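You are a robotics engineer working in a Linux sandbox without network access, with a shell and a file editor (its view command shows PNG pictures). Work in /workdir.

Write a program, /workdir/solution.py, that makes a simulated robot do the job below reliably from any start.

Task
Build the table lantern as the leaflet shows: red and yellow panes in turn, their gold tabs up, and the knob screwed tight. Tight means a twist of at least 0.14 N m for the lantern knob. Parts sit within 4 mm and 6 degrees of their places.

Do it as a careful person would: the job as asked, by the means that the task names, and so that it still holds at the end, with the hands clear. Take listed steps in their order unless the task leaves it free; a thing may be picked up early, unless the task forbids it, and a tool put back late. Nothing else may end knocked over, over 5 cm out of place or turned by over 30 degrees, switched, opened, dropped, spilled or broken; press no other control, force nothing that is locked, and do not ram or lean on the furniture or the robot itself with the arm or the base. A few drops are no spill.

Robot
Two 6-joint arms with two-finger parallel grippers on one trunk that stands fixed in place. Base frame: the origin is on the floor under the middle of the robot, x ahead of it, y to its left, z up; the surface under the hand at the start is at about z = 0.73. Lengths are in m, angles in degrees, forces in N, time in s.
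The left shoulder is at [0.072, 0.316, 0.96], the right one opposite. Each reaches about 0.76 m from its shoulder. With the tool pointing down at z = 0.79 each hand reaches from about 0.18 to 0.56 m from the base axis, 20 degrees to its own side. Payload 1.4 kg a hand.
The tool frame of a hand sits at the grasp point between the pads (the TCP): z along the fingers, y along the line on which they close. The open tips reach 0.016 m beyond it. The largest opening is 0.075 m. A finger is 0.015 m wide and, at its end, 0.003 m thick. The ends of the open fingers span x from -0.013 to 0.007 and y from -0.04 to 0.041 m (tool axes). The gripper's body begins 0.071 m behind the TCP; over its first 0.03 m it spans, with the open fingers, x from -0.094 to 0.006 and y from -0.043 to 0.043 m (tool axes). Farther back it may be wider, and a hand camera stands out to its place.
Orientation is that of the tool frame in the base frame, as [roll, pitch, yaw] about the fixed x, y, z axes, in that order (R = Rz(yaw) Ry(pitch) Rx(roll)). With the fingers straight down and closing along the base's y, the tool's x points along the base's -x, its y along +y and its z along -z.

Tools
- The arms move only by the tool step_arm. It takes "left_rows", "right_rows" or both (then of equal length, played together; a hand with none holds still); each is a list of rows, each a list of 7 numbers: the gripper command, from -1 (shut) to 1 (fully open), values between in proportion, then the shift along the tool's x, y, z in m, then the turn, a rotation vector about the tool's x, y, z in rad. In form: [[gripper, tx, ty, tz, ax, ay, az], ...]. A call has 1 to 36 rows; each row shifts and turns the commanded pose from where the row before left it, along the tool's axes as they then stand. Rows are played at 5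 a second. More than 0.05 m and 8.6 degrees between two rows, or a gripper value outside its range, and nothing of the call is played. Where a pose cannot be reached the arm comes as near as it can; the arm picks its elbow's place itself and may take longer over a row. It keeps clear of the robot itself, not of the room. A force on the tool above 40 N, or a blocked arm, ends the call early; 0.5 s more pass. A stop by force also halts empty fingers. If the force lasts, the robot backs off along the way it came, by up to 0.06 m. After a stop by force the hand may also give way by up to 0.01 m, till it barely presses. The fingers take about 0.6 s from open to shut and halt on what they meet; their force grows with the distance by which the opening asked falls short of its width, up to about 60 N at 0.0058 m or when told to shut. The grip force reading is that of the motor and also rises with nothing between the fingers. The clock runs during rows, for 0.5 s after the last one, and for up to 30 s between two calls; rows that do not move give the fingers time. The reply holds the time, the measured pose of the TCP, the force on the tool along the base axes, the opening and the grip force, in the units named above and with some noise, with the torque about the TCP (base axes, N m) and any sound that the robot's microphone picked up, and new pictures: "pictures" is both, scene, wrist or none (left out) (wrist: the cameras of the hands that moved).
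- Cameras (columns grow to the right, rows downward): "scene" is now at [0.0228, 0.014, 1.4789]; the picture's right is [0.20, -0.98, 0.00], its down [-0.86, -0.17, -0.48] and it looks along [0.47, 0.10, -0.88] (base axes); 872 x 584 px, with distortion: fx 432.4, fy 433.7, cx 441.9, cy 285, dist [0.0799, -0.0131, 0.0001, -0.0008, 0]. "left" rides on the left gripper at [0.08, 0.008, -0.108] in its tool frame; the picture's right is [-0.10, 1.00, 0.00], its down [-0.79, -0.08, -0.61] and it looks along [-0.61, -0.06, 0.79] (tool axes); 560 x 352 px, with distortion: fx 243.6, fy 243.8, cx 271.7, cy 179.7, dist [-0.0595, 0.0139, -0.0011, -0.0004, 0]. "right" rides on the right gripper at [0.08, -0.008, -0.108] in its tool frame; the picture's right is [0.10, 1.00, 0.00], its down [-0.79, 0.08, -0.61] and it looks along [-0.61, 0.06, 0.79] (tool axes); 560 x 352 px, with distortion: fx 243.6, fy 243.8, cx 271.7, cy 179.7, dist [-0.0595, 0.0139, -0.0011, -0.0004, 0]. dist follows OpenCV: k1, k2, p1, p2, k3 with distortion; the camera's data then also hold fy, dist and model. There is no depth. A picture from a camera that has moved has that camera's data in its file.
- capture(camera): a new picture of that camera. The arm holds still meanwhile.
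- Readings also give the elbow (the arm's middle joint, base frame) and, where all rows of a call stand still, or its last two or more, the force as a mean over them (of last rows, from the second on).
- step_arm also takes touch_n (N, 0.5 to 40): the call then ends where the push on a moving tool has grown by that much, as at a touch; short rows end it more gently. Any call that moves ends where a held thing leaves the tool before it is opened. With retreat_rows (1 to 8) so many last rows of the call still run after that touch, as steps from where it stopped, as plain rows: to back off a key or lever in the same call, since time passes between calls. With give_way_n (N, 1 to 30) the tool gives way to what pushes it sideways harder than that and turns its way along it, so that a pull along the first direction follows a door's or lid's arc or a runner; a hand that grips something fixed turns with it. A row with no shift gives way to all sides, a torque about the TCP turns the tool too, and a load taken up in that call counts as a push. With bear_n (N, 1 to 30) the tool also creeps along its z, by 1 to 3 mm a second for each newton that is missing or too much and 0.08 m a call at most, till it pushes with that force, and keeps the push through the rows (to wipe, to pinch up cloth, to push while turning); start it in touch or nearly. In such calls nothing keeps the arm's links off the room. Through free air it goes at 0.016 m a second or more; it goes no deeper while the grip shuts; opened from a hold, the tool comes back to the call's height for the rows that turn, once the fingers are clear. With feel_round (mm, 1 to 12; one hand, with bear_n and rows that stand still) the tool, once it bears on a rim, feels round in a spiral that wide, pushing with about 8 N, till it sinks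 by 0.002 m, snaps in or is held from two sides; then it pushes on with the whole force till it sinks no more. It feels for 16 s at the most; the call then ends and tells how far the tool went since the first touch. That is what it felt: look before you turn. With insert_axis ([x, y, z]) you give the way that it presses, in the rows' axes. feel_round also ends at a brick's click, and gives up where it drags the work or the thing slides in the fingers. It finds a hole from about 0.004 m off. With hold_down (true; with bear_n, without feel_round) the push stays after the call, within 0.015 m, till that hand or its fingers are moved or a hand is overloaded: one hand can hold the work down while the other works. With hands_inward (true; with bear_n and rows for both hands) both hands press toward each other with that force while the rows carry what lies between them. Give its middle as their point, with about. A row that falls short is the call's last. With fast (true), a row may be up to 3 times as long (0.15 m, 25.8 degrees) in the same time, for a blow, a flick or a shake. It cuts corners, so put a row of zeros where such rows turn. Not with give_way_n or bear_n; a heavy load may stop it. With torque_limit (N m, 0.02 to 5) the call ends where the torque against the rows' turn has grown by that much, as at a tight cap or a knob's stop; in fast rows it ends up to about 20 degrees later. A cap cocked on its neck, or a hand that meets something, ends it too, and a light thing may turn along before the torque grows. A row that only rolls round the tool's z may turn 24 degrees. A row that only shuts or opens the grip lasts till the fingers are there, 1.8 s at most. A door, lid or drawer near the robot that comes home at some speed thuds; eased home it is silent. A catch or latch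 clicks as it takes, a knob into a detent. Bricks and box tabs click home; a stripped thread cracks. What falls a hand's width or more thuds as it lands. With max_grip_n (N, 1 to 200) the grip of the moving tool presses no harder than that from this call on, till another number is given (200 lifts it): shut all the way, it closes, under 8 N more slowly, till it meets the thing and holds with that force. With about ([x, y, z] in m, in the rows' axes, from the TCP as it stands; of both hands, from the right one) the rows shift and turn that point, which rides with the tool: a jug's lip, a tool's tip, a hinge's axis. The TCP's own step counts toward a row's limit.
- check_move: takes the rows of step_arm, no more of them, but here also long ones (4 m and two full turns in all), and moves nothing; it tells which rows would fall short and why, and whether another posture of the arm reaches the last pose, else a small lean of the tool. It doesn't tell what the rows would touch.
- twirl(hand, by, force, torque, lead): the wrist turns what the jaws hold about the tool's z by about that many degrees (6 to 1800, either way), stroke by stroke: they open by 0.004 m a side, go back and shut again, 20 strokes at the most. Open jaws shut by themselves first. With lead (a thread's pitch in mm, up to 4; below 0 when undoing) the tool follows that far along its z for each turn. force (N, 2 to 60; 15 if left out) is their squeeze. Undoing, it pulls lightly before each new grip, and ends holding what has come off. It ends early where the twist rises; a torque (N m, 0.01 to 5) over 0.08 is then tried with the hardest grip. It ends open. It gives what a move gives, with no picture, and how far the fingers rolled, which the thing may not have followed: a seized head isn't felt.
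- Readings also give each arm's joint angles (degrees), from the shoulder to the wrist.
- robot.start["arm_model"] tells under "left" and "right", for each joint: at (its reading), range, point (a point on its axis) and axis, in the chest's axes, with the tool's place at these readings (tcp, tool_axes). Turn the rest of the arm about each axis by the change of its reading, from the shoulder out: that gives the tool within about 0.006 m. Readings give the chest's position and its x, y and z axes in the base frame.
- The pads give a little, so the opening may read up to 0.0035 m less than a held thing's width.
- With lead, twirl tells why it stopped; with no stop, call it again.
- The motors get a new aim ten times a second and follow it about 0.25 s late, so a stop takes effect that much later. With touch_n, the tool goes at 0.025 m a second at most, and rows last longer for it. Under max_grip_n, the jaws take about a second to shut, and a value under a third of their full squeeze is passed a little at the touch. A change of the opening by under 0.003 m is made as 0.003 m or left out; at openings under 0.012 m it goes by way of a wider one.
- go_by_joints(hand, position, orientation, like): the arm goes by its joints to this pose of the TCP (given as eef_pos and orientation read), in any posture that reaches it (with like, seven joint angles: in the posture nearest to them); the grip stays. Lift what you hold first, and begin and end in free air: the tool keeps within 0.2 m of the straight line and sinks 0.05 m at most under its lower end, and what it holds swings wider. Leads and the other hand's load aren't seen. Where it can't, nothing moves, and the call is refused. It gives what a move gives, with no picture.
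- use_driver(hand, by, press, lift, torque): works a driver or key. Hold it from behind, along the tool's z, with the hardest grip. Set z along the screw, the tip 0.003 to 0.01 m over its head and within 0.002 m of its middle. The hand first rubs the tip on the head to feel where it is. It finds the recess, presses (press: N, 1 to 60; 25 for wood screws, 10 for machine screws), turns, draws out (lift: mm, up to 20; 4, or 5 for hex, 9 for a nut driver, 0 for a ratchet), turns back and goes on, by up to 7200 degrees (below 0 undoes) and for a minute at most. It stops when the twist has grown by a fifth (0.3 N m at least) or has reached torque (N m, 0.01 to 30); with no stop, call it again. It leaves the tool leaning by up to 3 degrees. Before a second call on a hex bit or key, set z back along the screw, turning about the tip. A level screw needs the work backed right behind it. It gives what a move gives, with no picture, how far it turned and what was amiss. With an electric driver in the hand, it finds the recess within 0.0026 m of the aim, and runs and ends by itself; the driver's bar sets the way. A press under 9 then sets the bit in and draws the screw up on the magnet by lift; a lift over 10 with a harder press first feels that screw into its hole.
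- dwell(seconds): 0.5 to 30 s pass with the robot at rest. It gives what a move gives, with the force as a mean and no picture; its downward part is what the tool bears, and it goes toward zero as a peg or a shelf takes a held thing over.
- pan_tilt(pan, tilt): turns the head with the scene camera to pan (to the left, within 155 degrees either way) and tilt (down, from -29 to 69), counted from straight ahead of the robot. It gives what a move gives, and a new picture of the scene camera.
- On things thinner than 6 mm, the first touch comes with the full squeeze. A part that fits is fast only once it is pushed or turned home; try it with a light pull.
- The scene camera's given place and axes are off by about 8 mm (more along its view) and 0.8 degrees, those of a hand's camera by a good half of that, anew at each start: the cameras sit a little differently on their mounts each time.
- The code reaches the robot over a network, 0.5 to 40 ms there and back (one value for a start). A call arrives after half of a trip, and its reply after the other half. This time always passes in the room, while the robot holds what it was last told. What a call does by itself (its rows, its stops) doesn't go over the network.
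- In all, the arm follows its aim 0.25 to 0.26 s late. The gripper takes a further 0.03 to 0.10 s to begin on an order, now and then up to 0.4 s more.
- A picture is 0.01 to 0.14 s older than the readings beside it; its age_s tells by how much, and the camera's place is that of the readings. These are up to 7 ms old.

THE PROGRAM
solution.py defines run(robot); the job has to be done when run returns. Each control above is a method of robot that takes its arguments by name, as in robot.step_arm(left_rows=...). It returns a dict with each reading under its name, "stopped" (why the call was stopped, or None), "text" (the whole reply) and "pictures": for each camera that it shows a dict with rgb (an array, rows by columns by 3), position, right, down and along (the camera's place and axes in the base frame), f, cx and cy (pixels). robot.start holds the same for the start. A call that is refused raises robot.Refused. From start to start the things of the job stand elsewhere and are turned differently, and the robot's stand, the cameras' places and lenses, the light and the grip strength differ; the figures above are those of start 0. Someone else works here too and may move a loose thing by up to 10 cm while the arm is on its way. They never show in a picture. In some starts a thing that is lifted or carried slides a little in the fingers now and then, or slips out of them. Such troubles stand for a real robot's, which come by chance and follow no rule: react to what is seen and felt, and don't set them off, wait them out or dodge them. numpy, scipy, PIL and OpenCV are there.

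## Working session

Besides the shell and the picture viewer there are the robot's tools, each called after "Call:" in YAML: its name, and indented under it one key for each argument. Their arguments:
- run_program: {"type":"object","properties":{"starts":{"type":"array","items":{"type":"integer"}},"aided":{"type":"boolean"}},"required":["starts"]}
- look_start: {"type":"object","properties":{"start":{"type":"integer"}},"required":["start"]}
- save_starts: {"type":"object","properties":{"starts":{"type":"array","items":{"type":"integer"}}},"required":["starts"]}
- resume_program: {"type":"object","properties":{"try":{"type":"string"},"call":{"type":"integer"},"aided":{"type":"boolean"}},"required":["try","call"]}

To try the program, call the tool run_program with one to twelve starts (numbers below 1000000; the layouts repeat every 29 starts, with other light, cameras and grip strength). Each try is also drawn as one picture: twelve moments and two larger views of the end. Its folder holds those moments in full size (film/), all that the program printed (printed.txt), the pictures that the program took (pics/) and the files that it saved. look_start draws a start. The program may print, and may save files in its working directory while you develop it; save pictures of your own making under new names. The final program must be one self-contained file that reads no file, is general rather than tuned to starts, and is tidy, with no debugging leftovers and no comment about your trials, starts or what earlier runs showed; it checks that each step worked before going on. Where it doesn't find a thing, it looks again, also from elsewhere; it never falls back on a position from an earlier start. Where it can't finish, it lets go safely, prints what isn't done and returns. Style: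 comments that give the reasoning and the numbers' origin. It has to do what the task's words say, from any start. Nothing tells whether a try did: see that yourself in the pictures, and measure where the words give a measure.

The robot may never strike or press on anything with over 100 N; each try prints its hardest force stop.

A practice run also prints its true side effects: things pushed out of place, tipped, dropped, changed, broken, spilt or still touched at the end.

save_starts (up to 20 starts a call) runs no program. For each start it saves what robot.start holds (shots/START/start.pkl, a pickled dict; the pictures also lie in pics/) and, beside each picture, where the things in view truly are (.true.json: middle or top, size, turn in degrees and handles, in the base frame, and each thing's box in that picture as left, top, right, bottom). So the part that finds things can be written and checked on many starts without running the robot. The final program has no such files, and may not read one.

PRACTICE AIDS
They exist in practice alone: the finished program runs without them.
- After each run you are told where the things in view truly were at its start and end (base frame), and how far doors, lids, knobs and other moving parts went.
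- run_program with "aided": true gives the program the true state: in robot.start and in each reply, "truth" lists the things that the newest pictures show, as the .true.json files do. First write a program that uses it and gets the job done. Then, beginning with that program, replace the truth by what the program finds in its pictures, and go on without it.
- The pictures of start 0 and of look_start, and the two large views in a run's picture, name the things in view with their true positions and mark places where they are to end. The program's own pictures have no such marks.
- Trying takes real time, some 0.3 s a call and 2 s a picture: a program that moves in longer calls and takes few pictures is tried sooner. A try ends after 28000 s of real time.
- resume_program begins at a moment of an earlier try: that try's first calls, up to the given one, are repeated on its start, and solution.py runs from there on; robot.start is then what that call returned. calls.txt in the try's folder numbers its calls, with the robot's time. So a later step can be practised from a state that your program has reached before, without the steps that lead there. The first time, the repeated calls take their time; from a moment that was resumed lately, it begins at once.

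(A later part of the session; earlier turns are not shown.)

```bash
cd /workdir && cat src_v2/h_cell.py src_v2/i_hands.py dev/common.py
```

```text
# ---------------------------------------------------------------- moving and looking

class Trouble(Exception):
    """A step did not go as planned; the caller looks again and retries or gives up."""


class Cell:
    """The robot, the things before it, and what is known of both."""

    # Folded over its own base, an arm hides nothing from the head and keeps off the furniture beside it.
    PARK = np.array([45, -40, 115, 80, 0, 0]) * DEG

    TRUNK = trunk_shape()

    def __init__(self, robot):
        self.robot = robot
        self.belief = Belief()
        self.arms = self.left, self.right = [Arm(self.belief, robot.start, side) for side in ('left', 'right')]
        self.head = Thing(self.belief, 'scene')
        self.things = []

    def other(self, arm):
        return self.arms[arm is self.left]

    def held(self, arm):
        return next((thing for thing in self.things if thing.parent is arm), None)

    # ------------------------------------------------------------ looking

    def hiders(self, camera, thing):
        """All that may stand between a camera and a thing, in the camera's frame."""
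        back = inv(camera.world())
        hiders = [(other.shape, back @ other.world(), 0) for other in self.things if other is not thing and not other.lost]
        for arm in self.arms:
            own = camera.parent is arm
            hiders += [(shape, back @ T, 0.7 * MM if own else 4 * MM) for shape, T in arm.bodies()[:1 if own else None]]
        return hiders

    def forecast(self, camera, thing):
        """A thing's pose in a camera's frame, and how that pose depends on the filter's errors."""
        T = thing.world()
        return inv(camera.world()) @ T, adjoint(inv(T)) @ (thing.jacobian() - camera.jacobian())

    def match(self, view, camera, thing):
        """Fits a thing in a picture and learns from it. True: found; False: not there; None: not in view."""
        T, jacobian = self.forecast(camera, thing)
        cover, hiders = jacobian @ self.belief.cover @ jacobian.T, self.hiders(camera, thing)
        fit = Fit(view, thing.shape, T, cover, hiders)
        if fit.length < 60:
            return None
        if thing.slip.any() and fit.share < 0.85:
            other = Fit(view, thing.shape, T, cover + thing.slip, hiders)
            if other.share > max(fit.share + 0.06, 0.55):
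                fit = other
                self.belief.loosen(thing.block, thing.slip)
        self.fit = fit
        if fit.share < NEEDED.get(thing.name, 0.53):
            return False
        self.belief.learn(jacobian, *fit.reading())
        return True

    def picture(self, camera):
        view = View(self.robot.capture(camera=camera.name)['pictures'][camera.name])
        arm = camera.parent
        if arm:
            arm.moved([arm.linkage.joints(view.read @ inv(arm.mount))])
        return view

    def look(self, camera, things):
        """Takes a picture and matches these things in it, in this order."""
        view = self.picture(camera)
        return {thing: self.match(view, camera, thing) for thing in things if not thing.lost}

    def see_fingers(self, arm, view):
        """The fingers' outline in the hand's picture tells where the camera sits on its mount."""
        T = inv(arm.camera.T)
        jacobian = np.zeros((6, Belief.SIZE))
        jacobian[:, arm.camera.block] = -adjoint(arm.camera.T)
        fit = Fit(view, jaw_shape(round(arm.gap / MM)), T, jacobian @ self.belief.cover @ jacobian.T, [])
        self.fit = fit
        if fit.share > 0.45:
            self.belief.learn(jacobian, *fit.reading())

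    def turn_head(self, pan, tilt):
        view = View(self.robot.pan_tilt(pan=pan, tilt=tilt)['pictures']['scene'])
        self.head.put(None, view.read, doubt([5, 5, 8], 0.7))
        return view

    # ------------------------------------------------------------ moving

    def note(self, arm, reply, path=()):
        for each in self.arms:
            q = each.linkage.joints(read_pose(reply, each.side))
            each.moved([*path[:-1], q] if each is arm and not reply['stopped'] else [q])
            each.gap, each.force = reply[each.side + '_finger_gap'], np.array(reply[each.side + '_contact_force'])
        if reply['stopped']:
            arm.command = read_pose(reply, arm.side)
        return reply

    def play(self, arm, aims, path=(), **options):
        """Commands joint angles, one set to a row. Returns the reply of the last call."""
        for first in range(0, len(aims), 36):
            rows = []
            for T in arm.linkage.tool(np.array(aims[first:first + 36])):
                rows.append([float(arm.grip), *step_between(arm.command, T).tolist()])
                arm.command = T
            reply = self.note(arm, self.robot.step_arm(**{arm.side + '_rows': rows}, **options), path[first:first + 36])
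            if 'out of reach' in reply['text']:
                self.sync(arm)
                raise Trouble('the %s arm fell short' % arm.side)
            if reply['stopped']:
                break
        return reply

    def follow(self, arm, path, **options):
        """Leads the joints along a list of readings, each by as much as friction and load hold it back.

        A joint that is to stay is aimed at the middle of its friction, where it does not creep.
        """
        anchor, aims, run = arm.q, [], np.zeros(6)
        for q in path:
            step = np.where(np.abs(q - anchor) > 0.07 * DEG, q - anchor, 0)
            run = np.where(step * run < 0, 0, run) + step
            anchor = anchor + step
            lead = np.where(run > 0, arm.lead[1], np.where(run < 0, arm.lead[0], arm.lead.mean(axis=0)))
            aims.append(np.clip(anchor + lead + arm.weight * arm.sag(q), Linkage.LOW, Linkage.HIGH))
        reply = self.play(arm, aims + aims[-1:], path + path[-1:], **options)
        if reply['stopped']:
            raise Trouble(reply['stopped'])
        return anchor - arm.q, run

    def adapt(self, arm, short, run):
        """Learns from how far the joints fell short after a move through free air."""
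        sliding = np.abs(run) > 1.0 * DEG
        if self.held(arm):
            sag = arm.sag(arm.q) * sliding
            extra = sag @ short / (sag @ sag + (0.25 * DEG) ** 2)
            arm.weight, short = arm.weight + extra, short - extra * sag
        for way, moved in enumerate([run < 0, run > 0]):
            arm.lead[way] += 0.2 * np.clip(short, -0.4 * DEG, 0.4 * DEG) * (moved & sliding)

    def line(self, arm, T, pace=10 * MM, free=True, **options):
        """Moves the tool straight to a true pose, by `pace` a row; not free: it may bear on something."""
        start = arm.world()
        way = gap_between(start, T)
        count = int(max(np.linalg.norm(way[:3]) / pace, np.linalg.norm(way[3:]) / (3 * DEG))) + 1
        poses = np.array([pose(start[:3, 3] + share * way[:3], rot(share * way[3:]) @ start[:3, :3])
                          for share in np.arange(count + 1) / count])
        path = arm.joints_for(poses)
        travel = np.where(np.abs(path[-1] - arm.q) > 0.1 * DEG, np.sign(path[-1] - path[-2]), arm.travel)
        outcome = self.follow(arm, list(arm.joints_for(poses[1:], travel)), **options)
        if free:
            self.adapt(arm, *outcome)

    def settle(self, arm, T, points, tolerance):
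        """Corrects until points that ride on the tool stand where pose T would put them, mainly sideways.

        A joint that is moved comes to rest some 0.15 degrees off at random, so each correction
        uses only those joints that gain more than they spoil.
        """
        weights = np.array([1, 1, 0.3])
        extra = np.zeros(6)
        for attempt in range(13):
            now = apply(arm.world(), points)
            miss = ((apply(T, points) - now) * weights).ravel()
            if np.abs(miss).max() < tolerance * (1 + 0.08 * attempt) or attempt == 12:
                return np.abs(miss).max()
            _, pivots, axes = arm.linkage.frames(arm.q)
            levers = (np.cross(axes[:, None], now - pivots[:, None]) * weights).reshape(6, -1).T
            options = []
            for used in itertools.product([0, 1], repeat=6):
                A = levers * used
                step = np.linalg.solve(A.T @ A + 0.06 ** 2 * len(points) * np.eye(6), A.T @ miss)
                options.append((np.sum((miss - A @ step) ** 2) + np.sum((0.1 * DEG * A) ** 2) + 0.06 ** 2 * len(points) * step @ step, step))
            step = min(options[1:], key=lambda option: option[0])[1]
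            sense = np.sign(step)
            play = arm.bent(arm.q) - arm.bent(arm.q, np.where(sense, sense, arm.travel))
            before, wanted = arm.q, step + play + sense * 0.07 * DEG * (np.abs(step + play) < 0.07 * DEG)
            self.follow(arm, [before + wanted + extra * (extra * sense > 0)])
            # A joint that stuck is asked for more the next time.
            extra = np.where(np.abs(arm.q - before) < 0.3 * np.abs(wanted), extra * (extra * sense > 0) + 0.15 * DEG * sense, 0)

    def relax(self, arm):
        """Takes the strain off the joints where they stand."""
        self.follow(arm, [arm.q])

    def set_jaws(self, arm, opening, **options):
        arm.grip = np.clip(2 * opening / 0.075 - 1, -1, 1)
        reply = self.play(arm, [arm.linkage.joints(arm.command)] * 3, **options)
        if reply['stopped']:
            raise Trouble(reply['stopped'])

    def sync(self, arm):
        """Makes the robot's commanded pose the present one, which rows then count from."""
        T = arm.linkage.tool(arm.q)
        angles = Rotation.from_matrix(T[:3, :3]).as_euler('xyz', degrees=True)
        self.note(arm, self.robot.go_by_joints(hand=arm.side, position=T[:3, 3].tolist(), orientation=angles.tolist()))
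        arm.command = T

    # ------------------------------------------------------------ finding a way

    def obstacles(self, arm, skip=()):
        """Points on all that this arm must not touch."""
        bodies = [(thing.shape, thing.world()) for thing in self.things if not (thing.lost or thing.parent is arm or thing in skip)]
        bodies += self.other(arm).bodies() + [(self.TRUNK, EYE)]
        return np.vstack([apply(T, shape.skin) for shape, T in bodies])

    def clearance(self, arm, q, points, gap=None, load=None):
        """Distance of the arm and its load (shape, pose in the hand) from the points and the table, up to 40 mm."""
        bodies = arm.bodies(q, gap)
        if load:
            bodies.append((load[0], bodies[0][1] @ load[1]))
        least = 40 * MM
        for shape, T in bodies:
            corners = apply(T, shape.corners)
            low, high = corners.min(axis=0), corners.max(axis=0)
            least = min(least, low[2] - TABLE)
            near = points[((points > low - least) & (points < high + least)).all(axis=1)]
            if len(near):
                least = min(least, shape.distance(apply(inv(T), near)).min())
        return least

    @staticmethod
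    def between(arm, a, b):
        """Readings from a to b, at most 25 mm and 5 degrees apart at the tool."""
        T = arm.linkage.tool(np.linspace(a, b, 21))
        turns = Rotation.from_matrix(T[1:, :3, :3] @ T[:-1, :3, :3].transpose(0, 2, 1)).magnitude()
        count = 20 * max(np.linalg.norm(np.diff(T[:, :3, 3], axis=0), axis=1).max() / (25 * MM), turns.max() / (5 * DEG))
        return list(np.linspace(a, b, int(count) + 2)[1:])

    def route(self, arm, goal):
        """Readings that lead to the goal clear of everything: straight in the joints, or by raised poses."""
        thing = self.held(arm)
        load, points = thing and (thing.shape, thing.T), self.obstacles(arm)
        ends = [arm.q, goal]
        margin = [self.clearance(arm, q, points, load=load) - 2 * MM for q in ends]
        places = [arm.world(q) for q in ends]

        def free(a, b):
            # The open-loop error is up to 15 mm; near the ends the way may be as tight as they are.
            for q in self.between(arm, a, b):
                here = arm.world(q)[:3, 3]
                needed = min(22 * MM, *(m + 0.1 * np.linalg.norm(here - T[:3, 3]) for m, T in zip(margin, places)))
                if self.clearance(arm, q, points, load=load) < needed:
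                    return False
            return True

        random = np.random.default_rng(0)
        trees = [[[q]] for q in ends]
        for attempt in range(300):
            side = attempt % 2
            chain = trees[side][-1]
            for other in sorted(trees[1 - side], key=len)[:4]:
                if free(chain[-1], other[-1]):
                    stops = (other + chain[::-1]) if side else (chain + other[::-1])
                    return [q for a, b in zip(stops, stops[1:]) for q in self.between(arm, a, b) + [b]]
            for _ in range(30):
                side = (attempt + 1) % 2
                chain = trees[side][random.integers(len(trees[side]))]
                T = arm.world(chain[-1])
                wild = min(1, attempt / 12)
                T = pose(T[:3, 3] + random.uniform(0.02, 0.1) * Z + wild * random.normal(0, 0.04, 3) - wild * 0.02 * X,
                         rot(wild * random.normal(0, 0.15, 3)) @ T[:3, :3])
                q = arm.joints_for(T)
                if arm.linkage.room(q) > 2 * DEG and T[2, 3] < 1.2 and free(chain[-1], q):
                    trees[side].append(chain + [q])
                    break
        raise Trouble('no free way for the %s arm' % arm.side)

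    def travel(self, arm, T):
        q = arm.joints_for(T)
        if arm.linkage.room(q) < 0:
            raise Trouble('out of reach of the %s arm' % arm.side)
        self.adapt(arm, *self.follow(arm, self.route(arm, q)))

    def park(self, arm):
        q = self.PARK * [np.sign(arm.linkage.base[1]), 1, 1, 1, 1, 1]
        if np.abs(arm.q - q).max() > 3 * DEG:
            self.follow(arm, self.route(arm, q))


# ---------------------------------------------------------------- taking and setting down

PAD = pose(mm(0, 0, 8))     # the middle of the pads' ends, where they touch first


def grasps(place, facings, pitches, at=EYE):
    """Tool poses, in a part's frame, that have the pads at a place; angles in degrees."""
    return np.array([at @ grasp(place, f * DEG, p * DEG) @ inv(PAD) for p in pitches for f in facings])


class Hands(Cell):

    def reach(self, arm, tools, heights):
        """The least room to the joints' limits at tool poses raised by each of the heights."""
        rooms = [arm.linkage.room(arm.linkage.joints(inv(arm.shift()) @ raised(tools, h)) - arm.errors[0]) for h in heights]
        return np.min(rooms, axis=0)

    def room_for_hand(self, arm, T, heights, gap, points):
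        return min(self.clearance(arm, arm.joints_for(raised(T, h)), points, gap) for h in heights)

    def choose(self, arm, thing, holds, opening, rise, goals, drop, cost=0, margin=5 * MM):
        """The hold and the goal that leave the joints most room and the hand clear at both ends."""
        takes, puts = thing.world() @ holds, goals[:, None] @ holds
        room = np.minimum(self.reach(arm, takes, (0, rise)), self.reach(arm, puts, (0, drop / 2, drop)))
        # Pitched by more than 30 degrees, the hand's camera no longer sees what lies below the fingers.
        blind = np.maximum(np.arccos(-puts[..., 2, 2].clip(-1, 1)) - 30 * DEG, 0)
        merit = np.where(room > 2 * DEG, np.minimum(room, 15 * DEG) + 0.1 * room - 0.4 * blind - cost, -np.inf)
        points, blocked = self.obstacles(arm, [thing]), {}
        for flat in np.argsort(-merit, axis=None)[:1500]:
            goal, hold = np.unravel_index(flat, merit.shape)
            if merit[goal, hold] == -np.inf:
                break
            if hold not in blocked:
                blocked[hold] = self.room_for_hand(arm, takes[hold], (0, rise / 2, rise), opening, points) < margin
            if not blocked[hold] and self.room_for_hand(arm, puts[goal, hold], (0, drop / 2), opening, points) >= margin:
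                return holds[hold], goals[goal], merit[goal, hold]
        raise Trouble('no way to handle the %s with the %s arm' % (thing.name, arm.side))

    def take(self, arm, thing, hold, width, opening, squeeze, rise, weight, marks):
        self.travel(arm, raised(thing.world() @ hold, 0.06))
        self.set_jaws(arm, opening)
        if not self.look(arm.camera, marks + [thing])[thing]:
            raise Trouble('the %s is not where it was' % thing.name)
        self.line(arm, raised(thing.world() @ hold, 0.025))
        self.look(arm.camera, marks + [thing])
        self.line(arm, thing.world() @ hold, 5 * MM)
        self.settle(arm, thing.world() @ hold, mm((0, -20, 8), (0, 20, 8)), 1.2 * MM)
        self.relax(arm)
        self.set_jaws(arm, 0, max_grip_n=squeeze)
        if abs(arm.gap - width + 1.2 * MM) > 3 * MM:
            raise Trouble('the fingers closed to %.1f mm on the %s' % (arm.gap / MM, thing.name))
        # The pads centre the thing and square it to themselves; it stays free to pivot between them.
        pads = inv(thing.world()) @ arm.world() @ PAD
        thing.pass_to(arm, doubt([.5, 1, .5], [1, 1.5, 1], pads), doubt([3, .5, 3], [1.5, 7, 1.5], pads))
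        thing.T[1, 3] -= apply(thing.T @ hold, PAD[:3, 3])[1]
        arm.weight = weight
        self.line(arm, raised(arm.world(), rise), 4 * MM)

    def watch(self, arm, target):
        """Posts an idle arm where its camera sees a place from the side, across the head's line of sight."""
        seen = apply(inv(arm.camera.world()), target)
        if 0.33 < seen[2] < 0.44 and abs(seen[0]) < 0.06 and -0.2 < seen[1] < -0.07 and arm.gap > 0.07:
            return
        inward, options = -np.sign(arm.linkage.base[1]), []
        for facing, distance, dip in itertools.product(np.arange(50, 131, 10) * DEG, (0.37, 0.4, 0.43), np.array([15, 25, 35]) * DEG):
            sight = np.cos(dip) * heading(inward * facing) - np.sin(dip) * Z
            # The camera sees past the fingers best some 18 degrees off the tool's axis.
            T = grasp(target - distance * sight, inward * facing, 72 * DEG - dip) @ pose(-arm.mount[:3, 3])
            q = arm.joints_for(T)
            if arm.linkage.room(q) > 4 * DEG:
                # The elbow should stay over the robot's own platform, away from the furniture beside it.
                options.append((np.sin(facing) - distance - abs(dip - 25 * DEG) + min(inward * q[0], 0) + min(q[1], 0), q, T))
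        points = self.obstacles(arm)
        for _, q, T in sorted(options, key=lambda option: -option[0]):
            if self.clearance(arm, q, points, 0.075) > 35 * MM:
                self.travel(arm, T)
                self.set_jaws(arm, 0.075)
                return
        self.park(arm)

    def inspect(self, arm, things):
        """Looks at a held thing and its goal with the hand's own camera and from the side."""
        return [self.look(camera, things) for camera in (self.other(arm).camera, arm.camera, self.head)]

    def release(self, arm, thing, opening, base, T, cover, slip, rise):
        arm.weight = 0.0
        self.relax(arm)
        self.set_jaws(arm, opening)
        thing.put(base, T, cover, slip)
        self.line(arm, raised(arm.world(), rise), 5 * MM)
def state(a):
    r=[x[2] for x in REC[0].log if a.side+'_grasp_force' in x[2]][-1]
    return 'gap %.1f F %s cmd-q %s w %.1f'%(a.gap/MM,a.force,((a.linkage.joints(a.command)-a.q)/DEG).round(1),a.weight)
def flat(T): return pose([*T[:2,3],TABLE],yaw_of(T)*Z)
O=np.zeros((1,3)); ALL=range(0,360,15)
def off(c,thing,goal):
    D=inv(goal)@thing.world(); return '%s %s'%(mmv(D[:3,3]),(rotvec(D)/DEG).round(1))
def insert(c,a,thing,seat,entry,points,tol,marks,probe=6*MM,tries=4,lift=25*MM):
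    tool=lambda h: raised(c.foot.world()@seat,h)@inv(thing.T)
    c.watch(c.other(a),c.foot.world()[:3,3]+0.13*Z)
    c.travel(a,tool(entry+lift)); c.inspect(a,marks+[thing])
    for k in range(tries):
        c.line(a,tool(entry+5*MM),4*MM); c.inspect(a,marks+[thing])
        miss=c.settle(a,tool(entry+3*MM),apply(thing.T,points),tol)
        say('  above',off(c,thing,raised(c.foot.world()@seat,entry)))
        c.line(a,tool(entry-probe),2*MM,free=False)
        say('  probe',off(c,thing,raised(c.foot.world()@seat,entry)),state(a))
        if (inv(c.foot.world()@seat)@thing.world())[2,3]<entry-0.55*probe: return True
        c.line(a,raised(a.world(),8*MM),3*MM)
    raise Trouble('not in')
def seat_down(c,a,thing,seat,over=2*MM):
    c.line(a,raised(c.foot.world()@seat,-over)@inv(thing.T),2*MM,free=False); say('  seated',off(c,thing,c.foot.world()@seat),state(a))
def placed(c): return [p for p in c.posts if p.parent is c.foot]
def do_post(c,a):
    post=min([p for p in c.posts if p.parent is c.stand],key=lambda p:np.linalg.norm(p.world()[:2,3]-a.linkage.base[:2]))
    free=[S for S in SOCKETS if all(np.linalg.norm(p.T[:2,3]-S[:2,3])>0.02 for p in placed(c))]
    S=max(free,key=lambda S:np.linalg.norm((c.foot.world()@S)[:2,3]-a.linkage.base[:2]))
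    hold,goal,m=c.choose(a,post,grasps(mm(0,0,92),ALL,(20,25,30)),0.032,0.04,c.foot.world()@S@pose(FLOOR*Z)@spins(24),0.04)
    c.take(a,post,hold,0.016,0.032,60,0.04,0.3,[c.foot,c.stand]); say('post',state(a))
    rel=inv(c.foot.world())@goal
    insert(c,a,post,rel,0.0135,O,0.7*MM,[c.foot]); seat_down(c,a,post,rel,0)
    c.release(a,post,0.032,c.foot,rel,doubt([.4,.4,.5],[.5,.5,0]),doubt([.3,.3,1],[2.5,2.5,0]),0.06); c.look(c.other(a).camera,[c.foot,post])
def do_crown(c,a):
    holds=np.vstack([grasps(mm(0,0,10.5),(0,180),(10,20,30),at) for at in SLOTS])
    seat=pose((FLOOR+POST-PEG)*Z)
    hold,goal,m=c.choose(a,c.crown,holds,0.045,0.05,c.foot.world()@seat@spins(6),0.03,margin=0.001); say('merit',m/DEG,show(c.crown.world()@hold),show(goal@hold))
    c.take(a,c.crown,hold,0.022,0.045,60,0.05,0.8,[c.foot,c.roof]); say(state(a))
    rel=inv(c.foot.world())@goal
    insert(c,a,c.crown,rel,0.013,np.array([S[:3,3] for S in SOCKETS]),1.2*MM,[c.foot]+c.posts); seat_down(c,a,c.crown,rel)
    c.inspect(a,[c.foot,c.crown]); say('crown',off(c,c.crown,c.foot.world()@rel))
    c.release(a,c.crown,0.045,c.foot,rel,doubt([1,1,.5],[.3,.3,.5]),doubt([2,2,4],[3,3,2]),0.06); c.inspect(a,[c.foot,c.crown]); say('crown',off(c,c.crown,c.foot.world()@rel))
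def upgrade(c):
    SH=dict(foot=foot_shape,crown=crown_shape,candle=candle_shape,post=post_shape,stand=stand_shape,pane=pane_shape,rack=rack_shape,roof=roof_shape,knob=knob_shape)
    for t in c.things:
        t.shape=SH[t.name]()
        if np.ndim(t.slip)==1: t.slip=np.diag(t.slip**2)
    for t in [c.head]+[a.camera for a in c.arms]: t.slip=FIXED
    return c
def do_roof(c,a):
    seat=pose(0.1585*Z)
    hold,goal,m=c.choose(a,c.roof,grasps(mm(0,0,79),ALL,(15,20,25,30,35,40)),0.05,0.05,c.foot.world()@seat@spins(6),0.05); say('merit',m/DEG,show(c.roof.world()@hold),show(goal@hold))
    c.take(a,c.roof,hold,0.030,0.05,60,0.05,2.5,[c.foot]); say(state(a))
    rel=inv(c.foot.world())@goal
    insert(c,a,c.roof,rel,0.014,np.c_[polygon(0.07),np.zeros(6)],1.2*MM,[c.foot,c.crown],probe=11*MM); seat_down(c,a,c.roof,rel)
    c.inspect(a,[c.foot,c.crown,c.roof]); say('roof',off(c,c.roof,c.foot.world()@rel))
    c.release(a,c.roof,0.05,c.foot,rel,doubt([1,1,.5],[.3,.3,1.5]),doubt([3,3,6],[3,3,2]),0.06); c.inspect(a,[c.foot,c.crown,c.roof]); say('roof',off(c,c.roof,c.foot.world()@rel))
def lying(place,alpha): return pose(place,alpha*Z)@pose(turn=np.c_[Z,-Y,X])@pose(-0.018*Z)
def stand_knob(c,a,spot):
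    k=c.knob; B=range(45,61,5)
    holds=np.vstack([grasps(mm(0,0,11),[180],B),grasps(mm(0,0,11),[0],[-b for b in B])])
    tilt=13*DEG
    goals=pose(spot)@spins(24)@pose(mm(14,0,0),tilt*Y)@pose(mm(-14,0,0))
    goals=pose(spot)@spins(24)@pose(mm(-14,0,0),-tilt*Y)@pose(mm(14,0,0))
    hold,goal,m=c.choose(a,k,holds,0.05,0.04,goals,0.03,margin=0.002); say('merit',m/DEG,show(k.world()@hold),show(goal@hold))
    c.take(a,k,hold,0.028,0.05,30,0.04,0.2,[c.foot]); say(state(a))
    c.travel(a,raised(goal,0.03)@inv(k.T)); c.look(a.camera,[c.foot,k]); c.look(c.head,[c.foot,k])
    c.line(a,raised(goal,0.001)@inv(k.T),3*MM,free=False); say(show(k.world()),state(a))
    c.release(a,k,0.05,None,pose([*k.world()[:2,3],TABLE]),doubt([3,3,.15],[.05,.05,0]),doubt([6,6,0],0),0.05); c.look(a.camera,[c.foot,k]); say(show(k.world()))
def turn_knob(c,a,spot):
    k=c.knob; B=range(75,91,5)
    holds=np.vstack([grasps(mm(0,0,10),[180],B),grasps(mm(0,0,10),[0],[-b for b in B])])
    out=np.arctan2(*(spot-a.linkage.base)[1::-1])
    goals=np.array([lying([*spot[:2],TABLE+0.014],out+d*DEG) for d in (-100,-90,-80,80,90,100)])
    hold,goal,m=c.choose(a,k,holds,0.05,0.03,goals,0.03,margin=0.002); say('merit',m/DEG,show(k.world()@hold),show(goal@hold))
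    c.take(a,k,hold,0.028,0.05,30,0.03,0.2,[c.foot]); say(state(a))
    c.travel(a,raised(goal,0.03)@inv(k.T)); c.look(a.camera,[c.foot,k])
    c.line(a,raised(goal,0.0)@inv(k.T),3*MM,free=False); say(show(k.world()),state(a))
    W=k.world()
    c.release(a,k,0.05,None,lying([*apply(W,mm(0,0,18))[:2],TABLE+0.014],np.arctan2(W[1,2],W[0,2])),doubt([.2,3,3],[8,.5,0],pose(0.018*Z)),doubt([0,5,5],[15,0,0],pose(0.018*Z)),0.05); c.look(a.camera,[c.foot,k]); say(show(k.world()))
def arc(c,a,centre,angle,drop=0.0):
    T0=a.world(); n=int(abs(angle)/(6*DEG))+1
    poses=np.array([pose(centre-drop*s*Z,s*angle*Z)@pose(-centre)@T0 for s in np.arange(n+1)/n])
    return list(a.joints_for(poses[1:],np.sign(np.diff(a.joints_for(poses),axis=0))))
def wrench(a):
    r=[x[2] for x in REC[0].log if a.side+'_grasp_force' in x[2]][-1]
    return 'tq %s gripF %s'%(r[a.side+'_wrist_torque'],r[a.side+'_grasp_force'])
def spy(c,arm,target,cands,clear=30*MM):
    points=c.obstacles(arm); out=[]
    for facing,distance,dip in cands:
        sight=np.cos(dip*DEG)*heading(facing*DEG)-np.sin(dip*DEG)*Z
        T=grasp(target-distance*sight,facing*DEG,(72-dip)*DEG)@pose(-arm.mount[:3,3])
        q=arm.joints_for(T)
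        if arm.linkage.room(q)>3*DEG and c.clearance(arm,q,points,0.075)>clear: out.append((T,(facing,distance,dip)))
    return out
def sweep(c,a,centre,hold,a0,a1,dz0,dz1,**kw):
    n=int(abs(a1-a0)/(6*DEG))+1
    poses=np.array([pose(centre+(dz0+s*(dz1-dz0))*Z,(a0+s*(a1-a0))*Z)@hold for s in np.arange(n+1)/n])
    c.follow(a,list(a.joints_for(poses[1:],np.sign(np.diff(a.joints_for(poses),axis=0)))),**kw)
def truth_of(name):
    for x in REC[0].log[::-1][:3]:
        for t in x[2].get('truth') or []:
            if name in t['name']: return {k:v for k,v in t.items() if k not in('name','size')}
```

```bash
cd /workdir && for f in build.sh dev/hooks.py dev/lib.py dev/surv.py dev/d1.py dev/ov.py dev/cmp.py dev/fake.py dev/s1.py dev/e3.py dev/e6.py dev/e9.py dev/e10.py dev/e12.py dev/e13.py dev/e14.py; do echo "#### $f"; cat $f; done
```

```text
#### build.sh
#!/bin/sh
# build.sh            -> final solution.py ; build.sh EXP -> with dev hooks and dev/EXP.py
cd /workdir
if [ -z "$1" ]; then cat src/*.py > solution.py; else cat src/*.py dev/hooks.py $(for e in "$@"; do echo dev/$e.py; done) > solution.py; fi
python3 -c "import ast;ast.parse(open('solution.py').read())" && wc -l solution.py
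#### dev/hooks.py

# ======== development hooks (never part of the final program)
import pickle, time, os, sys, traceback
np.set_printoptions(precision=2,suppress=True,linewidth=170)
class Rec:
    def __init__(s,robot): s._r=robot; s.start=robot.start; s.Refused=robot.Refused; s.log=[('start',{},robot.start)]; s.n=0
    def __getattr__(s,name):
        if name.startswith('_'): raise AttributeError(name)
        def call(**kw):
            s.n+=1
            try: r=getattr(s._r,name)(**kw)
            except s.Refused as e: say('REFUSED',name,str(e)[:300]); raise
            s.log.append((name,kw,{**r,'_n':s.n,'pictures':{c:{k:v for k,v in p.items() if k!='rgb'} for c,p in (r.get('pictures') or {}).items()}}))
            if r.get('stopped'): say('   STOPPED',name,r['stopped'])
            if 'sound' in r['text']: say('   SOUND',[l for l in r['text'].split('\n') if 'sound' in l])
            return r
        return call
REC=[None]; LOGF=[None]; T0=time.time()
def say(*a):
    if LOGF[0] is None: LOGF[0]=open('dev.txt','w')
    print('[%d]'%(REC[0].n if REC[0] else 0),*a,file=LOGF[0],flush=True)
_match=Cell.match; _picture=Cell.picture; OBS=[]
def match(self,view,camera,thing):
    T0,J=self.forecast(camera,thing); D=J@self.belief.cover@J.T; hid=self.hiders(camera,thing); self.fit=None
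    r=_match(self,view,camera,thing); f=self.fit
    if f is not None:
        say('   see',camera.name,thing.name,r,'share %.2f len %d b %.2f'%(f.share,f.length,getattr(f,'bias',0)),'step',(f.step/spread(1,1)).round(1),'sd',(np.sqrt(np.diag(D))/spread(1,1)).round(1))
        OBS.append(dict(n=REC[0].n,cam=camera.name,name=thing.name,T0=T0,T=f.pose(),doubt=D,ok=r,share=f.share,camT=camera.world(),slip=thing.slip,
            others=[(t.name,inv(camera.world())@t.world()) for t in self.things if t is not thing and not t.lost],
            arms=[(a.side,a.gap,[inv(camera.world())@T for sh,T in a.bodies()]) for a in self.arms]))
    return r
Cell.match=match
class _P(pickle.Pickler):
    def persistent_id(s,o):
        if isinstance(o,Rec): return 'robot'
        if isinstance(o,type) and globals().get(o.__name__) is o: return 'class:'+o.__name__
        if isinstance(o,View): return 'none'
def checkpoint(job,name):
    with open('cp_%s.pkl'%name,'wb') as f: _P(f).dump((REC[0].n,job))
    say('CHECKPOINT',name)
def restore(path):
    class U(pickle.Unpickler):
        def persistent_load(s,p): return REC[0] if p=='robot' else None if p=='none' else globals()[p[6:]]
    n,job=U(open(path,'rb')).load()
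    if REC[0]: REC[0].n=n
    return job
def harness(body):
    def run(robot):
        REC[0]=Rec(robot); LOGF[0]=None; OBS.clear(); t=time.time(); c=time.process_time()
        try: body(REC[0])
        except Exception: say(traceback.format_exc()); print(traceback.format_exc()[-600:])
        finally:
            say('END real %.0f s, cpu %.0f s'%(time.time()-t,time.process_time()-c))
            pickle.dump(REC[0].log,open('log.pkl','wb')); pickle.dump(OBS,open('obs.pkl','wb'))
    return run
def mmv(v): return (np.asarray(v)/MM).round(1)
def show(T): return '%s yaw %.1f tilt %.1f'%(mmv(T[:3,3]),yaw_of(T)/DEG,tilt_of(T)/DEG)
#### dev/lib.py
import sys,pickle,glob,json,os,time
sys.path.insert(0,'/workdir/dev')
SRC=sorted(glob.glob('/workdir/src/*.py'))
for f in SRC: exec(compile(open(f).read(),f,'exec'))
from mont import mont
np.set_printoptions(precision=4,suppress=True,linewidth=190)
def draw(view,items,box=None,s=2,gamma=0.7,flip=False,hiders=(),skin=()):
    img=(255*view.rgb**gamma).astype('uint8')[...,::-1]
    x0,y0,x1,y1=box if box is not None else (0,0,view.width,view.height); x0=max(int(x0),0);y0=max(int(y0),0);x1=int(x1);y1=int(y1)
    img=cv2.resize(img[y0:y1,x0:x1],None,fx=s,fy=s,interpolation=cv2.INTER_CUBIC)
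    def dots(P,c):
        for u in (view.project(P)-[x0,y0]+0.5)*s-0.5: cv2.circle(img,(int(round(u[0]*8)),int(round(u[1]*8))),7 if s>2 else 3,c,-1,cv2.LINE_AA,3)
    for i,(sh,T) in enumerate(items):
        p,t=visible_edges(view,sh,T,[(a,b,-0.0003) for j,(a,b) in enumerate(items) if j!=i]+list(hiders))
        dots(apply(T,p),[(0,255,0),(255,255,0),(255,0,255)][i%3])
    for sh,T in skin:
        P=apply(T,sh.skin); dots(P[P[:,2]>0.03],(0,255,255))
    return img[::-1,::-1].copy() if flip else img
def shot(s): return pickle.load(open(f'/workdir/shots/{s}/start.pkl','rb'))
def shot_truth(s): return json.load(open(glob.glob(f'/workdir/shots/{s}/pics/*scene.true.json')[0]))['things']
#### dev/surv.py
import sys; sys.path.insert(0,'/workdir/dev')
from lib import *
from ov import pics_of, view_of
from top import topdown
def survey(s):
    run=sorted(glob.glob(f'/workdir/runs/02[4-6]_start{s}'))[0]; P=pics_of(run); log=pickle.load(open(run+'/log.pkl','rb'))
    out={}
    for name,kw,r in log[1:]:
        if name=='pan_tilt': out[(kw['pan'],kw['tilt'])]=(view_of(*P[r['_n']]),r)
    return out,log
if __name__=='__main__':
    S=range(18,29)
    mont([topdown(survey(s)[0][0,58][0],0.0032,x=(0.1,0.95),y=(-0.75,0.75)) for s in S],4,'/workdir/view/m.png',labels=S)
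#### dev/d1.py
import sys; sys.path.insert(0,'/workdir/dev')
from surv import *
class Dummy:
    class Refused(Exception): pass
    def __init__(s,start): s.start=start
def parked(s,cls=None):
    V,log=survey(s); c=(cls or Eyes)(Dummy(shot(s))); v,r=V[0,58]
    for a in c.arms: a.moved([a.linkage.joints(read_pose(r,a.side))]); a.command=read_pose(r,a.side)
    c.head.put(None,v.read,doubt([5,5,12],0.7))
    return c,V,r
if __name__=='__main__':
  for s in map(int,sys.argv[1:]):
    c,V,r=parked(s); v=V[0,58][0]; t0=time.time()
    c.find_table(v); c.survey(v,c.head)
    out=[]
    for t in [c.table]+c.things:
        if t.lost: out.append(t.name.upper()+' LOST'); continue
        f=c.match(v,c.head,[t],2); m=[u for u in r['truth'] if t.name in u['name']]
        e=''
        if m:
            p=apply(t.world(),mm(0,0,60 if t.name in('post','pane') else 0)); e=' %.0f'%(min(np.linalg.norm(p[:2]-u['centre'][:2]) for u in m)/MM)
        out.append(('%s %.2f%s'%(t.name[:3],f.share,e),t.name))
    L=[o if isinstance(o,str) else o[0] for o in out if isinstance(o,str) or o[1] not in('post','pane')]
    P={k:[o[0].split()[1:] for o in out if not isinstance(o,str) and o[1]==k] for k in('post','pane')}
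    print(s,'%.0fs'%(time.time()-t0),'|'.join(L),*['%s min %s max %s'%(k,min(x[0] for x in P[k]),max(int(x[1]) for x in P[k])) for k in P if P[k]],flush=True)
    os.makedirs('/workdir/view/found',exist_ok=True)
    cv2.imwrite('/workdir/view/found/%d.png'%s,draw(v,[(t.shape,inv(c.head.world())@t.world()) for t in c.known()+[c.table]],s=1))
    pickle.dump([(t.name,t.lost,t.world()) for t in [c.table]+c.things],open('/workdir/view/found/%d.pkl'%s,'wb'))
#### dev/ov.py
# overlay of the observations of a run: python3 dev/ov.py RUN N [scale] -> view/ov.png
import sys; sys.path.insert(0,'/workdir/dev')
from lib import *
SH=dict(foot=foot_shape,crown=crown_shape,candle=candle_shape,post=post_shape,stand=stand_shape,pane=pane_shape,rack=rack_shape,roof=roof_shape,knob=knob_shape)
def pics_of(run):
    """call number -> picture file stem, in order of the log"""
    log=pickle.load(open(run+'/log.pkl','rb')); files=sorted(glob.glob(run+'/pics/*.png'))
    out={}
    byc={c:[f for f in files if f.endswith('_'+c+'.png') and not os.path.basename(f).startswith('000')] for c in ('left','right','scene')}
    seq={c:[] for c in byc}
    for name,kw,r in log[1:]:
        for c,p in (r.get('pictures') or {}).items(): seq[c].append((r.get('_n'),p))
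    for c in byc:
        for (n,p),f in zip(seq[c][::-1],byc[c][::-1]): out[n]=(f,p)
    return out
def view_of(f,p): return View({**p,'rgb':cv2.imread(f)[...,::-1]})
if __name__=='__main__':
    run=glob.glob('/workdir/runs/'+sys.argv[1]+'*')[0]; P=pics_of(run); obs=pickle.load(open(run+'/obs.pkl','rb'))
    ims=[]; s=int(os.environ.get('S',2))
    for n in map(int,sys.argv[2:]):
        v=view_of(*P[n]); items=[(SH[o['name'].split()[-1]](),o['T']) for o in obs if o['n']==n]
        ims.append(draw(v,items,s=s,flip='scene' not in P[n][0]))
    mont(ims,2 if len(ims)>1 else 1,'/workdir/view/ov.png',labels=sys.argv[2:])
#### dev/cmp.py
# compare estimated poses with the truth in an aided run: python3 dev/cmp.py RUN name from to
import sys; sys.path.insert(0,'/workdir/dev')
from lib import *
run=glob.glob('/workdir/runs/'+sys.argv[1]+'*')[0]; name=sys.argv[2]; a,b=int(sys.argv[3]),int(sys.argv[4])
log={r.get('_n'):r for n,kw,r in pickle.load(open(run+'/log.pkl','rb'))[1:]}
H=dict(post=70.5,pane=76.5,crown=6,foot=20,candle=47,roof=49.5,knob=19)[name]
np.set_printoptions(precision=1)
for o in pickle.load(open(run+'/obs.pkl','rb')):
    if o['name']==name and a<=o['n']<=b:
        W=o['camT']@o['T']; m=apply(W,mm(0,0,H)); ts=[t for t in log[o['n']].get('truth',[]) if name in t['name']]
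        if not ts: continue
        t=min(ts,key=lambda t:np.linalg.norm(t['centre']-m))
        print(o['n'],o['cam'],o['ok'],'%.2f'%o['share'],'est',m/MM,'lean',W[:2,2]/DEG,'| est-truth',(m-t['centre'])/MM,'tilt',t['tilt'],'z',t['foot_top_z'],'yaw',t['yaw'])
#### dev/fake.py
# offline: load solution.py with a checkpoint (no robot)
import sys,pickle
G={'__name__':'sol'}
exec(compile(open('/workdir/solution.py').read(),'solution.py','exec'),G); globals().update({k:v for k,v in G.items() if not k.startswith('__')})
G['say']=print
#### dev/s1.py
def body(robot):
    c=Hands(robot)
    for a in c.arms:
        c.see_fingers(a,View(robot.start['pictures'][a.side])); say('fingers',c.fit.share,c.fit.step/spread(1,1))
        c.sync(a); c.park(a)
    for p,t in [(0,58),(-30,62),(-70,25),(30,62)]: c.turn_head(p,t)
    say(robot.log[-1][2]['time_s'])
run=harness(body)
#### dev/e3.py
def body(robot):
    c=begin(robot); L,R=c.arms
    f=c.foot.world()[:3,3]
    a=L; h=np.arctan2(*(f-a.linkage.base)[1::-1])
    for dz,dh,p in [(0.24,0,40),(0.2,25,35)]:
        c.travel(a,grasp(f+dz*Z-0.04*heading(h),h+dh*DEG,p*DEG)); c.look(a.camera,c.things[:2])
    goal=pose([0.35,0.06,TABLE],(-92+20)*DEG*Z)
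    hold,goal,m=c.choose(L,c.foot,grasps(mm(0,0,37),ALL,(5,15)),0.062,0.02,goal[None],0.02,margin=0.003)
    c.take(L,c.foot,hold,0.0494,0.062,60,0.025,6.0,[c.crown]); say(state(L)); c.inspect(L,c.foot,[c.crown]); say(show(c.foot.world()))
    c.line(L,raised(goal,0.02)@inv(c.foot.T),5*MM); c.inspect(L,c.foot,[c.crown]); say(state(L),show(c.foot.world()))
    c.line(L,raised(goal,-0.004)@inv(c.foot.T),3*MM,free=False); say(state(L),show(c.foot.world()))
    c.release(L,c.foot,0.062,None,flat(c.foot.world()),spread([3,3,.15],[.05,.05,2]),spread([8,8,0],[0,0,5]),0.08); c.look(L.camera,[c.crown,c.foot]); say('foot',show(c.foot.world()))
    c.park(L); c.look(c.head,c.things[:4])
    checkpoint(c,'foot')
    hold,goal,m=c.choose(a,c.candle,grasps(mm(0,0,55),ALL,(15,25,35)),0.055,0.05,c.foot.world()@pose(FLOOR*Z)@spins(24),0.03)
    c.take(a,c.candle,hold,0.038,0.055,20,0.05,0.6,[c.foot]); say(state(a))
    rel=inv(c.foot.world())@goal
    say('candle down',res(c.lower(a,c.candle,c.foot,rel,0.012,O,0.6*MM,[c.foot])),state(a))
    c.release(a,c.candle,0.055,c.foot,rel,spread([.7,.7,3],[1,1,0]),np.zeros(6),0.06); c.look(a.camera,[c.foot,c.candle]); say('candle',show(c.candle.T))
    checkpoint(c,'candle')
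    for k in range(6):
        post,rel=do_post(c,a)
        if k==0:
            T=a.world()
            for z in (0.006,0.012,-0.005,-0.012,-0.02,0.006,0.012,-0.005):
                c.line(a,raised(T,z),2*MM,free=False); say('pull',z,show(inv(c.foot.world()@rel)@post.world()),state(a))
        c.release(a,post,0.032,c.foot,rel,spread([.7,.7,3],[2,2,0]),np.zeros(6),0.06); c.look(a.camera,[c.foot,post]);c.look(c.head,[c.foot,post]); say('post',show(inv(rel)@post.T))
    c.park(a); c.look(c.head,[c.foot]+c.posts)
    checkpoint(c,'posts')
run=harness(body)
#### dev/e6.py
KINDS=[(grasps(mm(0,0,147),(90,270),range(20,50,5)),0.060,0.072,20),(grasps(mm(0,0,147),(0,180),range(10,45,5)),0.005,0.022,40)]
def plan_panes(c,a):
    todo=sorted([p for p in c.panes if p.parent is c.rack],key=lambda p:np.linalg.norm(p.world()[:2,3]-a.linkage.base[:2]))
    M=np.zeros((2,6,6))
    for j,(H,*_) in enumerate(KINDS):
      for i,p in enumerate(todo):
        t=c.reach(a,p.world()@H,(0,0.04))
        for k,S in enumerate(SLOTS):
            g=(c.foot.world()@S@pose(FLOOR*Z)@spins(2))[:,None]@H
            M[j,i,k]=np.minimum(t,c.reach(a,g,(0,0.075,0.155))).max()
    J=M.argmax(0); M=M.max(0); say((M/DEG).round(0))
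    best=max((q for q in itertools.permutations(range(6)) if len({(p.colour=='f')^(k%2) for p,k in zip(todo,q)})==1),key=lambda q:sorted(M[range(6),q]))
    return list(zip(todo,best,J[range(6),best]))
def do_pane(c,a,p,k,j):
    H,w,op,sq=KINDS[j]; up=pose(6*MM*Z)
    hold,goal,m=c.choose(a,p,H,op,0.035,c.foot.world()@SLOTS[k]@pose(FLOOR*Z)@up@spins(2),0.150,margin=0.001); say('pane',k,j,'merit',m/DEG,show(p.world()@hold),show(goal@hold))
    c.take(a,p,hold,w,op,sq,0.035,0.3,[c.foot,c.rack]); say(state(a))
    rel=inv(c.foot.world())@goal@inv(up); pts=mm((-30,0,0),(30,0,0))
    insert(c,a,p,rel,0.140,pts,0.7*MM,[c.foot,c.crown],lift=14*MM)
    tool=lambda h: raised(c.foot.world()@rel,h)@inv(p.T)
    c.line(a,tool(0.075),4*MM,free=False); say('  half',off(c,p,c.foot.world()@rel),state(a))
    c.line(a,tool(0.018),4*MM,free=False); c.inspect(a,[c.foot,c.crown,p]); say('  low',off(c,p,c.foot.world()@rel),state(a))
    c.line(a,tool(0.005),2*MM,free=False); say('  in',off(c,p,c.foot.world()@rel),state(a))
    c.release(a,p,op,c.foot,rel,doubt([.7,.5,.5],[.3,.3,.5]),doubt([1,2,6],[2,.3,1]),0.05); c.inspect(a,[c.foot,c.crown,p]); say('  pane',off(c,p,c.foot.world()@rel))
def body(robot):
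    c=upgrade(restore('/workdir/runs/011_start27/cp_crown.pkl')); L,R=c.arms; a=L
    for n,(p,k,j) in enumerate(plan_panes(c,a)):
        do_pane(c,a,p,k,j); checkpoint(c,'pane%d'%n)
run=harness(body)
#### dev/e9.py
def body(robot):
    c=upgrade(restore('/workdir/runs/013_start27/cp_pane5.pkl')); L,R=c.arms; a=R
    c.roof.put(None,pose([0.583,-0.159,TABLE],-6*DEG*Z),doubt([2,2,.15],[.05,.05,1]),doubt([4,4,0],[0,0,3]))
    k=Thing(c.belief,'knob',knob_shape()); c.knob=k; c.things.append(k)
    k.put(None,lying([0.321,-0.304,0.744],-172*DEG),doubt([.2,3,3],[8,.5,0],pose(0.018*Z)),doubt([0,5,5],[15,0,0],pose(0.018*Z)))
    c.park(L); c.look(c.head,[c.foot,c.crown,c.roof,k])
    do_roof(c,a); checkpoint(c,'roof')
    turn_knob(c,a,np.array([0.38,-0.27,TABLE])); stand_knob(c,a,[0.42,-0.25,TABLE]); checkpoint(c,'up')
run=harness(body)
#### dev/e10.py
def body(robot):
    c=upgrade(restore('/workdir/runs/017_start27/cp_up.pkl')); L,R=c.arms; a=R; k=c.knob
    c.roof.put(c.foot,pose(0.1585*Z,yaw_of(c.roof.T)*Z),doubt([1,1,.5],[.3,.3,1.5]),doubt([3,3,6],[3,3,2]))
    stud=lambda: c.roof.world()@pose(0.099*Z)
    out=np.arctan2(*(stud()[:3,3]-a.linkage.base)[1::-1]); P=35; S=55
    holds=grasps(mm(0,0,11.5),ALL,[P])
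    takes=k.world()@holds; hold=holds[np.argmax(c.reach(a,takes,(0,0.05)))]
    c.take(a,k,hold,0.028,0.05,20,0.05,0.2,[c.foot]); say(state(a),wrench(a))
    # goal: tool facing out+S
    want=grasps(mm(0,0,11.5),[out/DEG+S],[P])[0]@inv(hold)
    tool=lambda h: pose(stud()[:3,3]+h*Z)@want@inv(k.T)
    say('q',a.joints_for(tool(0))/DEG)
    c.watch(L,stud()[:3,3]-0.03*Z)
    c.travel(a,tool(0.02)); c.inspect(a,[c.crown,c.roof,k])
    c.line(a,tool(0.006),4*MM); c.inspect(a,[c.crown,c.roof,k])
    c.settle(a,tool(0.003),apply(k.T,O),0.5*MM); say('above',off(c,k,stud()@want)); c.inspect(a,[c.roof,k]); say('above',off(c,k,stud()@want))
    checkpoint(c,'above')
    for h in (-0.003,-0.007):
        c.line(a,tool(h),2*MM,free=False); say('probe',h,off(c,k,stud()@want),state(a),wrench(a)); c.inspect(a,[c.roof,k]); say('   ',off(c,k,stud()@want))
    checkpoint(c,'on')
    for n in range(4):
        c.follow(a,arc(c,a,stud()[:3,3],-27*DEG,0.001)); say('turn',mmv((inv(stud())@k.world())[:3,3]),state(a),wrench(a))
    c.inspect(a,[c.roof,k]); say('   ',mmv((inv(stud())@k.world())[:3,3]))
    checkpoint(c,'turned')
run=harness(body)
#### dev/e12.py
def body(robot):
    c=upgrade(restore('/workdir/runs/019_start27/cp_on.pkl')); L,R=c.arms; a=R; k=c.knob
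    c.roof.shape=roof_shape(False); c.roof.slip=FIXED; k.slip=FIXED
    boss=lambda: c.roof.world()@pose(0.0865*Z)
    out=np.arctan2(*(boss()[:3,3]-a.linkage.base)[1::-1]); S=55*DEG
    hold=grasps(mm(0,0,11.5),[0],[35])[0]
    rel=lambda: mmv(k.world()[:3,3]-boss()[:3,3])
    c.park(L)
    for n in range(7):
        centre=k.world()[:3,3].copy()
        for j in range(2):
            sweep(c,a,centre,hold,out+S-j*S,out-j*S,-0.001,-0.001); say('turn',n,j,rel(),state(a),wrench(a))
        c.look(a.camera,[c.roof,k]); say('   ',rel(),truth_of('knob'),truth_of('roof'))
        c.relax(a); c.set_jaws(a,0.040)
        k.pass_to(c.roof,doubt([.5,.5,.5],[1,1,0]),FIXED)
        centre=k.world()[:3,3].copy()
        sweep(c,a,centre,hold,out-S,out+S,0,0)
        c.look(a.camera,[c.roof,k]); say('  open',rel(),truth_of('knob'))
        T=pose(k.world()[:3,3],(out+S)*Z)@hold
        say('  off',mmv(step_between(T,a.world())[:3]))
        c.settle(a,T,mm((0,0,8)),1.0*MM); c.relax(a)
        checkpoint(c,'s%d'%n)
        c.set_jaws(a,0,max_grip_n=20); k.pass_to(a,doubt([.5,1,.5],[1,1,0]),FIXED); say('  shut',state(a),wrench(a))
run=harness(body)
#### dev/e13.py
def body(robot):
    c=upgrade(restore('/workdir/runs/021_start27/cp_s6.pkl')); L,R=c.arms; a=R; k=c.knob
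    c.roof.shape=roof_shape(False)
    boss=lambda: c.roof.world()@pose(0.0865*Z)
    out=np.arctan2(*(boss()[:3,3]-a.linkage.base)[1::-1]); S=62*DEG
    hold=grasps(mm(0,0,11.5),[0],[35])[0]
    rel=lambda: mmv(k.world()[:3,3]-boss()[:3,3])
    centre=k.world()[:3,3].copy(); sweep(c,a,centre,hold,out+55*DEG,out+S,0,0); bias=np.zeros(3); tight=0
    for n in range(20):
        centre=k.world()[:3,3].copy()
        c.set_jaws(a,0,max_grip_n=15); g=a.gap
        sweep(c,a,centre,hold,out+S,out-S,0,0)
        tq=REC[0].log[-1][2]['right_wrist_torque'][2]
        say('turn',n,mmv((a.world()@inv(hold))[:3,3]-centre),state(a),wrench(a))
        c.relax(a); c.set_jaws(a,0.038)
        sweep(c,a,centre+bias,hold,out-S,out+S,0,0)
        miss=(a.world()@inv(hold))[:3,3]-centre; bias-=0.6*miss
        c.belief.loosen(k.block,doubt([.1,.1,.4],0))
        c.look(a.camera,[c.roof,k]); say('  open',rel(),'miss',mmv(miss),truth_of('knob'),truth_of('roof')['yaw'],(truth_of('foot') or {}).get('yaw'))
        checkpoint(c,'t%d'%n)
        tight+=tq>0.2
        if tight>=2: break
run=harness(body)
#### dev/e14.py
def body(robot):
    c=upgrade(restore('/workdir/runs/022_start27/cp_t10.pkl')); L,R=c.arms; a=R; k=c.knob
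    c.roof.shape=roof_shape(False)
    boss=lambda: c.roof.world()@pose(0.0865*Z)
    out=np.arctan2(*(boss()[:3,3]-a.linkage.base)[1::-1]); S=62*DEG
    hold=grasps(mm(0,0,11.5),[0],[35])[0]
    centre=k.world()[:3,3].copy()
    c.set_jaws(a,0,max_grip_n=60); say(state(a),wrench(a))
    for n in range(15):
        sweep(c,a,centre,hold,out+S-n*8*DEG,out+S-(n+1)*8*DEG,0,0)
        s=state(a),wrench(a); tq=REC[0].log[-1][2]['right_wrist_torque'][2]
        c.picture(a.camera)
        T=a.world()@inv(hold)
        say('turn',(n+1)*8,'hand %.1f'%(wrap(yaw_of(T)-out-S)/DEG),mmv(T[:3,3]-centre),*s,truth_of('knob')['yaw'],truth_of('knob')['centre'],truth_of('roof')['yaw'])
        if tq>0.7: break
    c.relax(a); c.set_jaws(a,0.04); c.line(a,raised(a.world(),0.05)); c.picture(c.head); say(truth_of('knob'),truth_of('roof'),truth_of('foot'))
run=harness(body)
```

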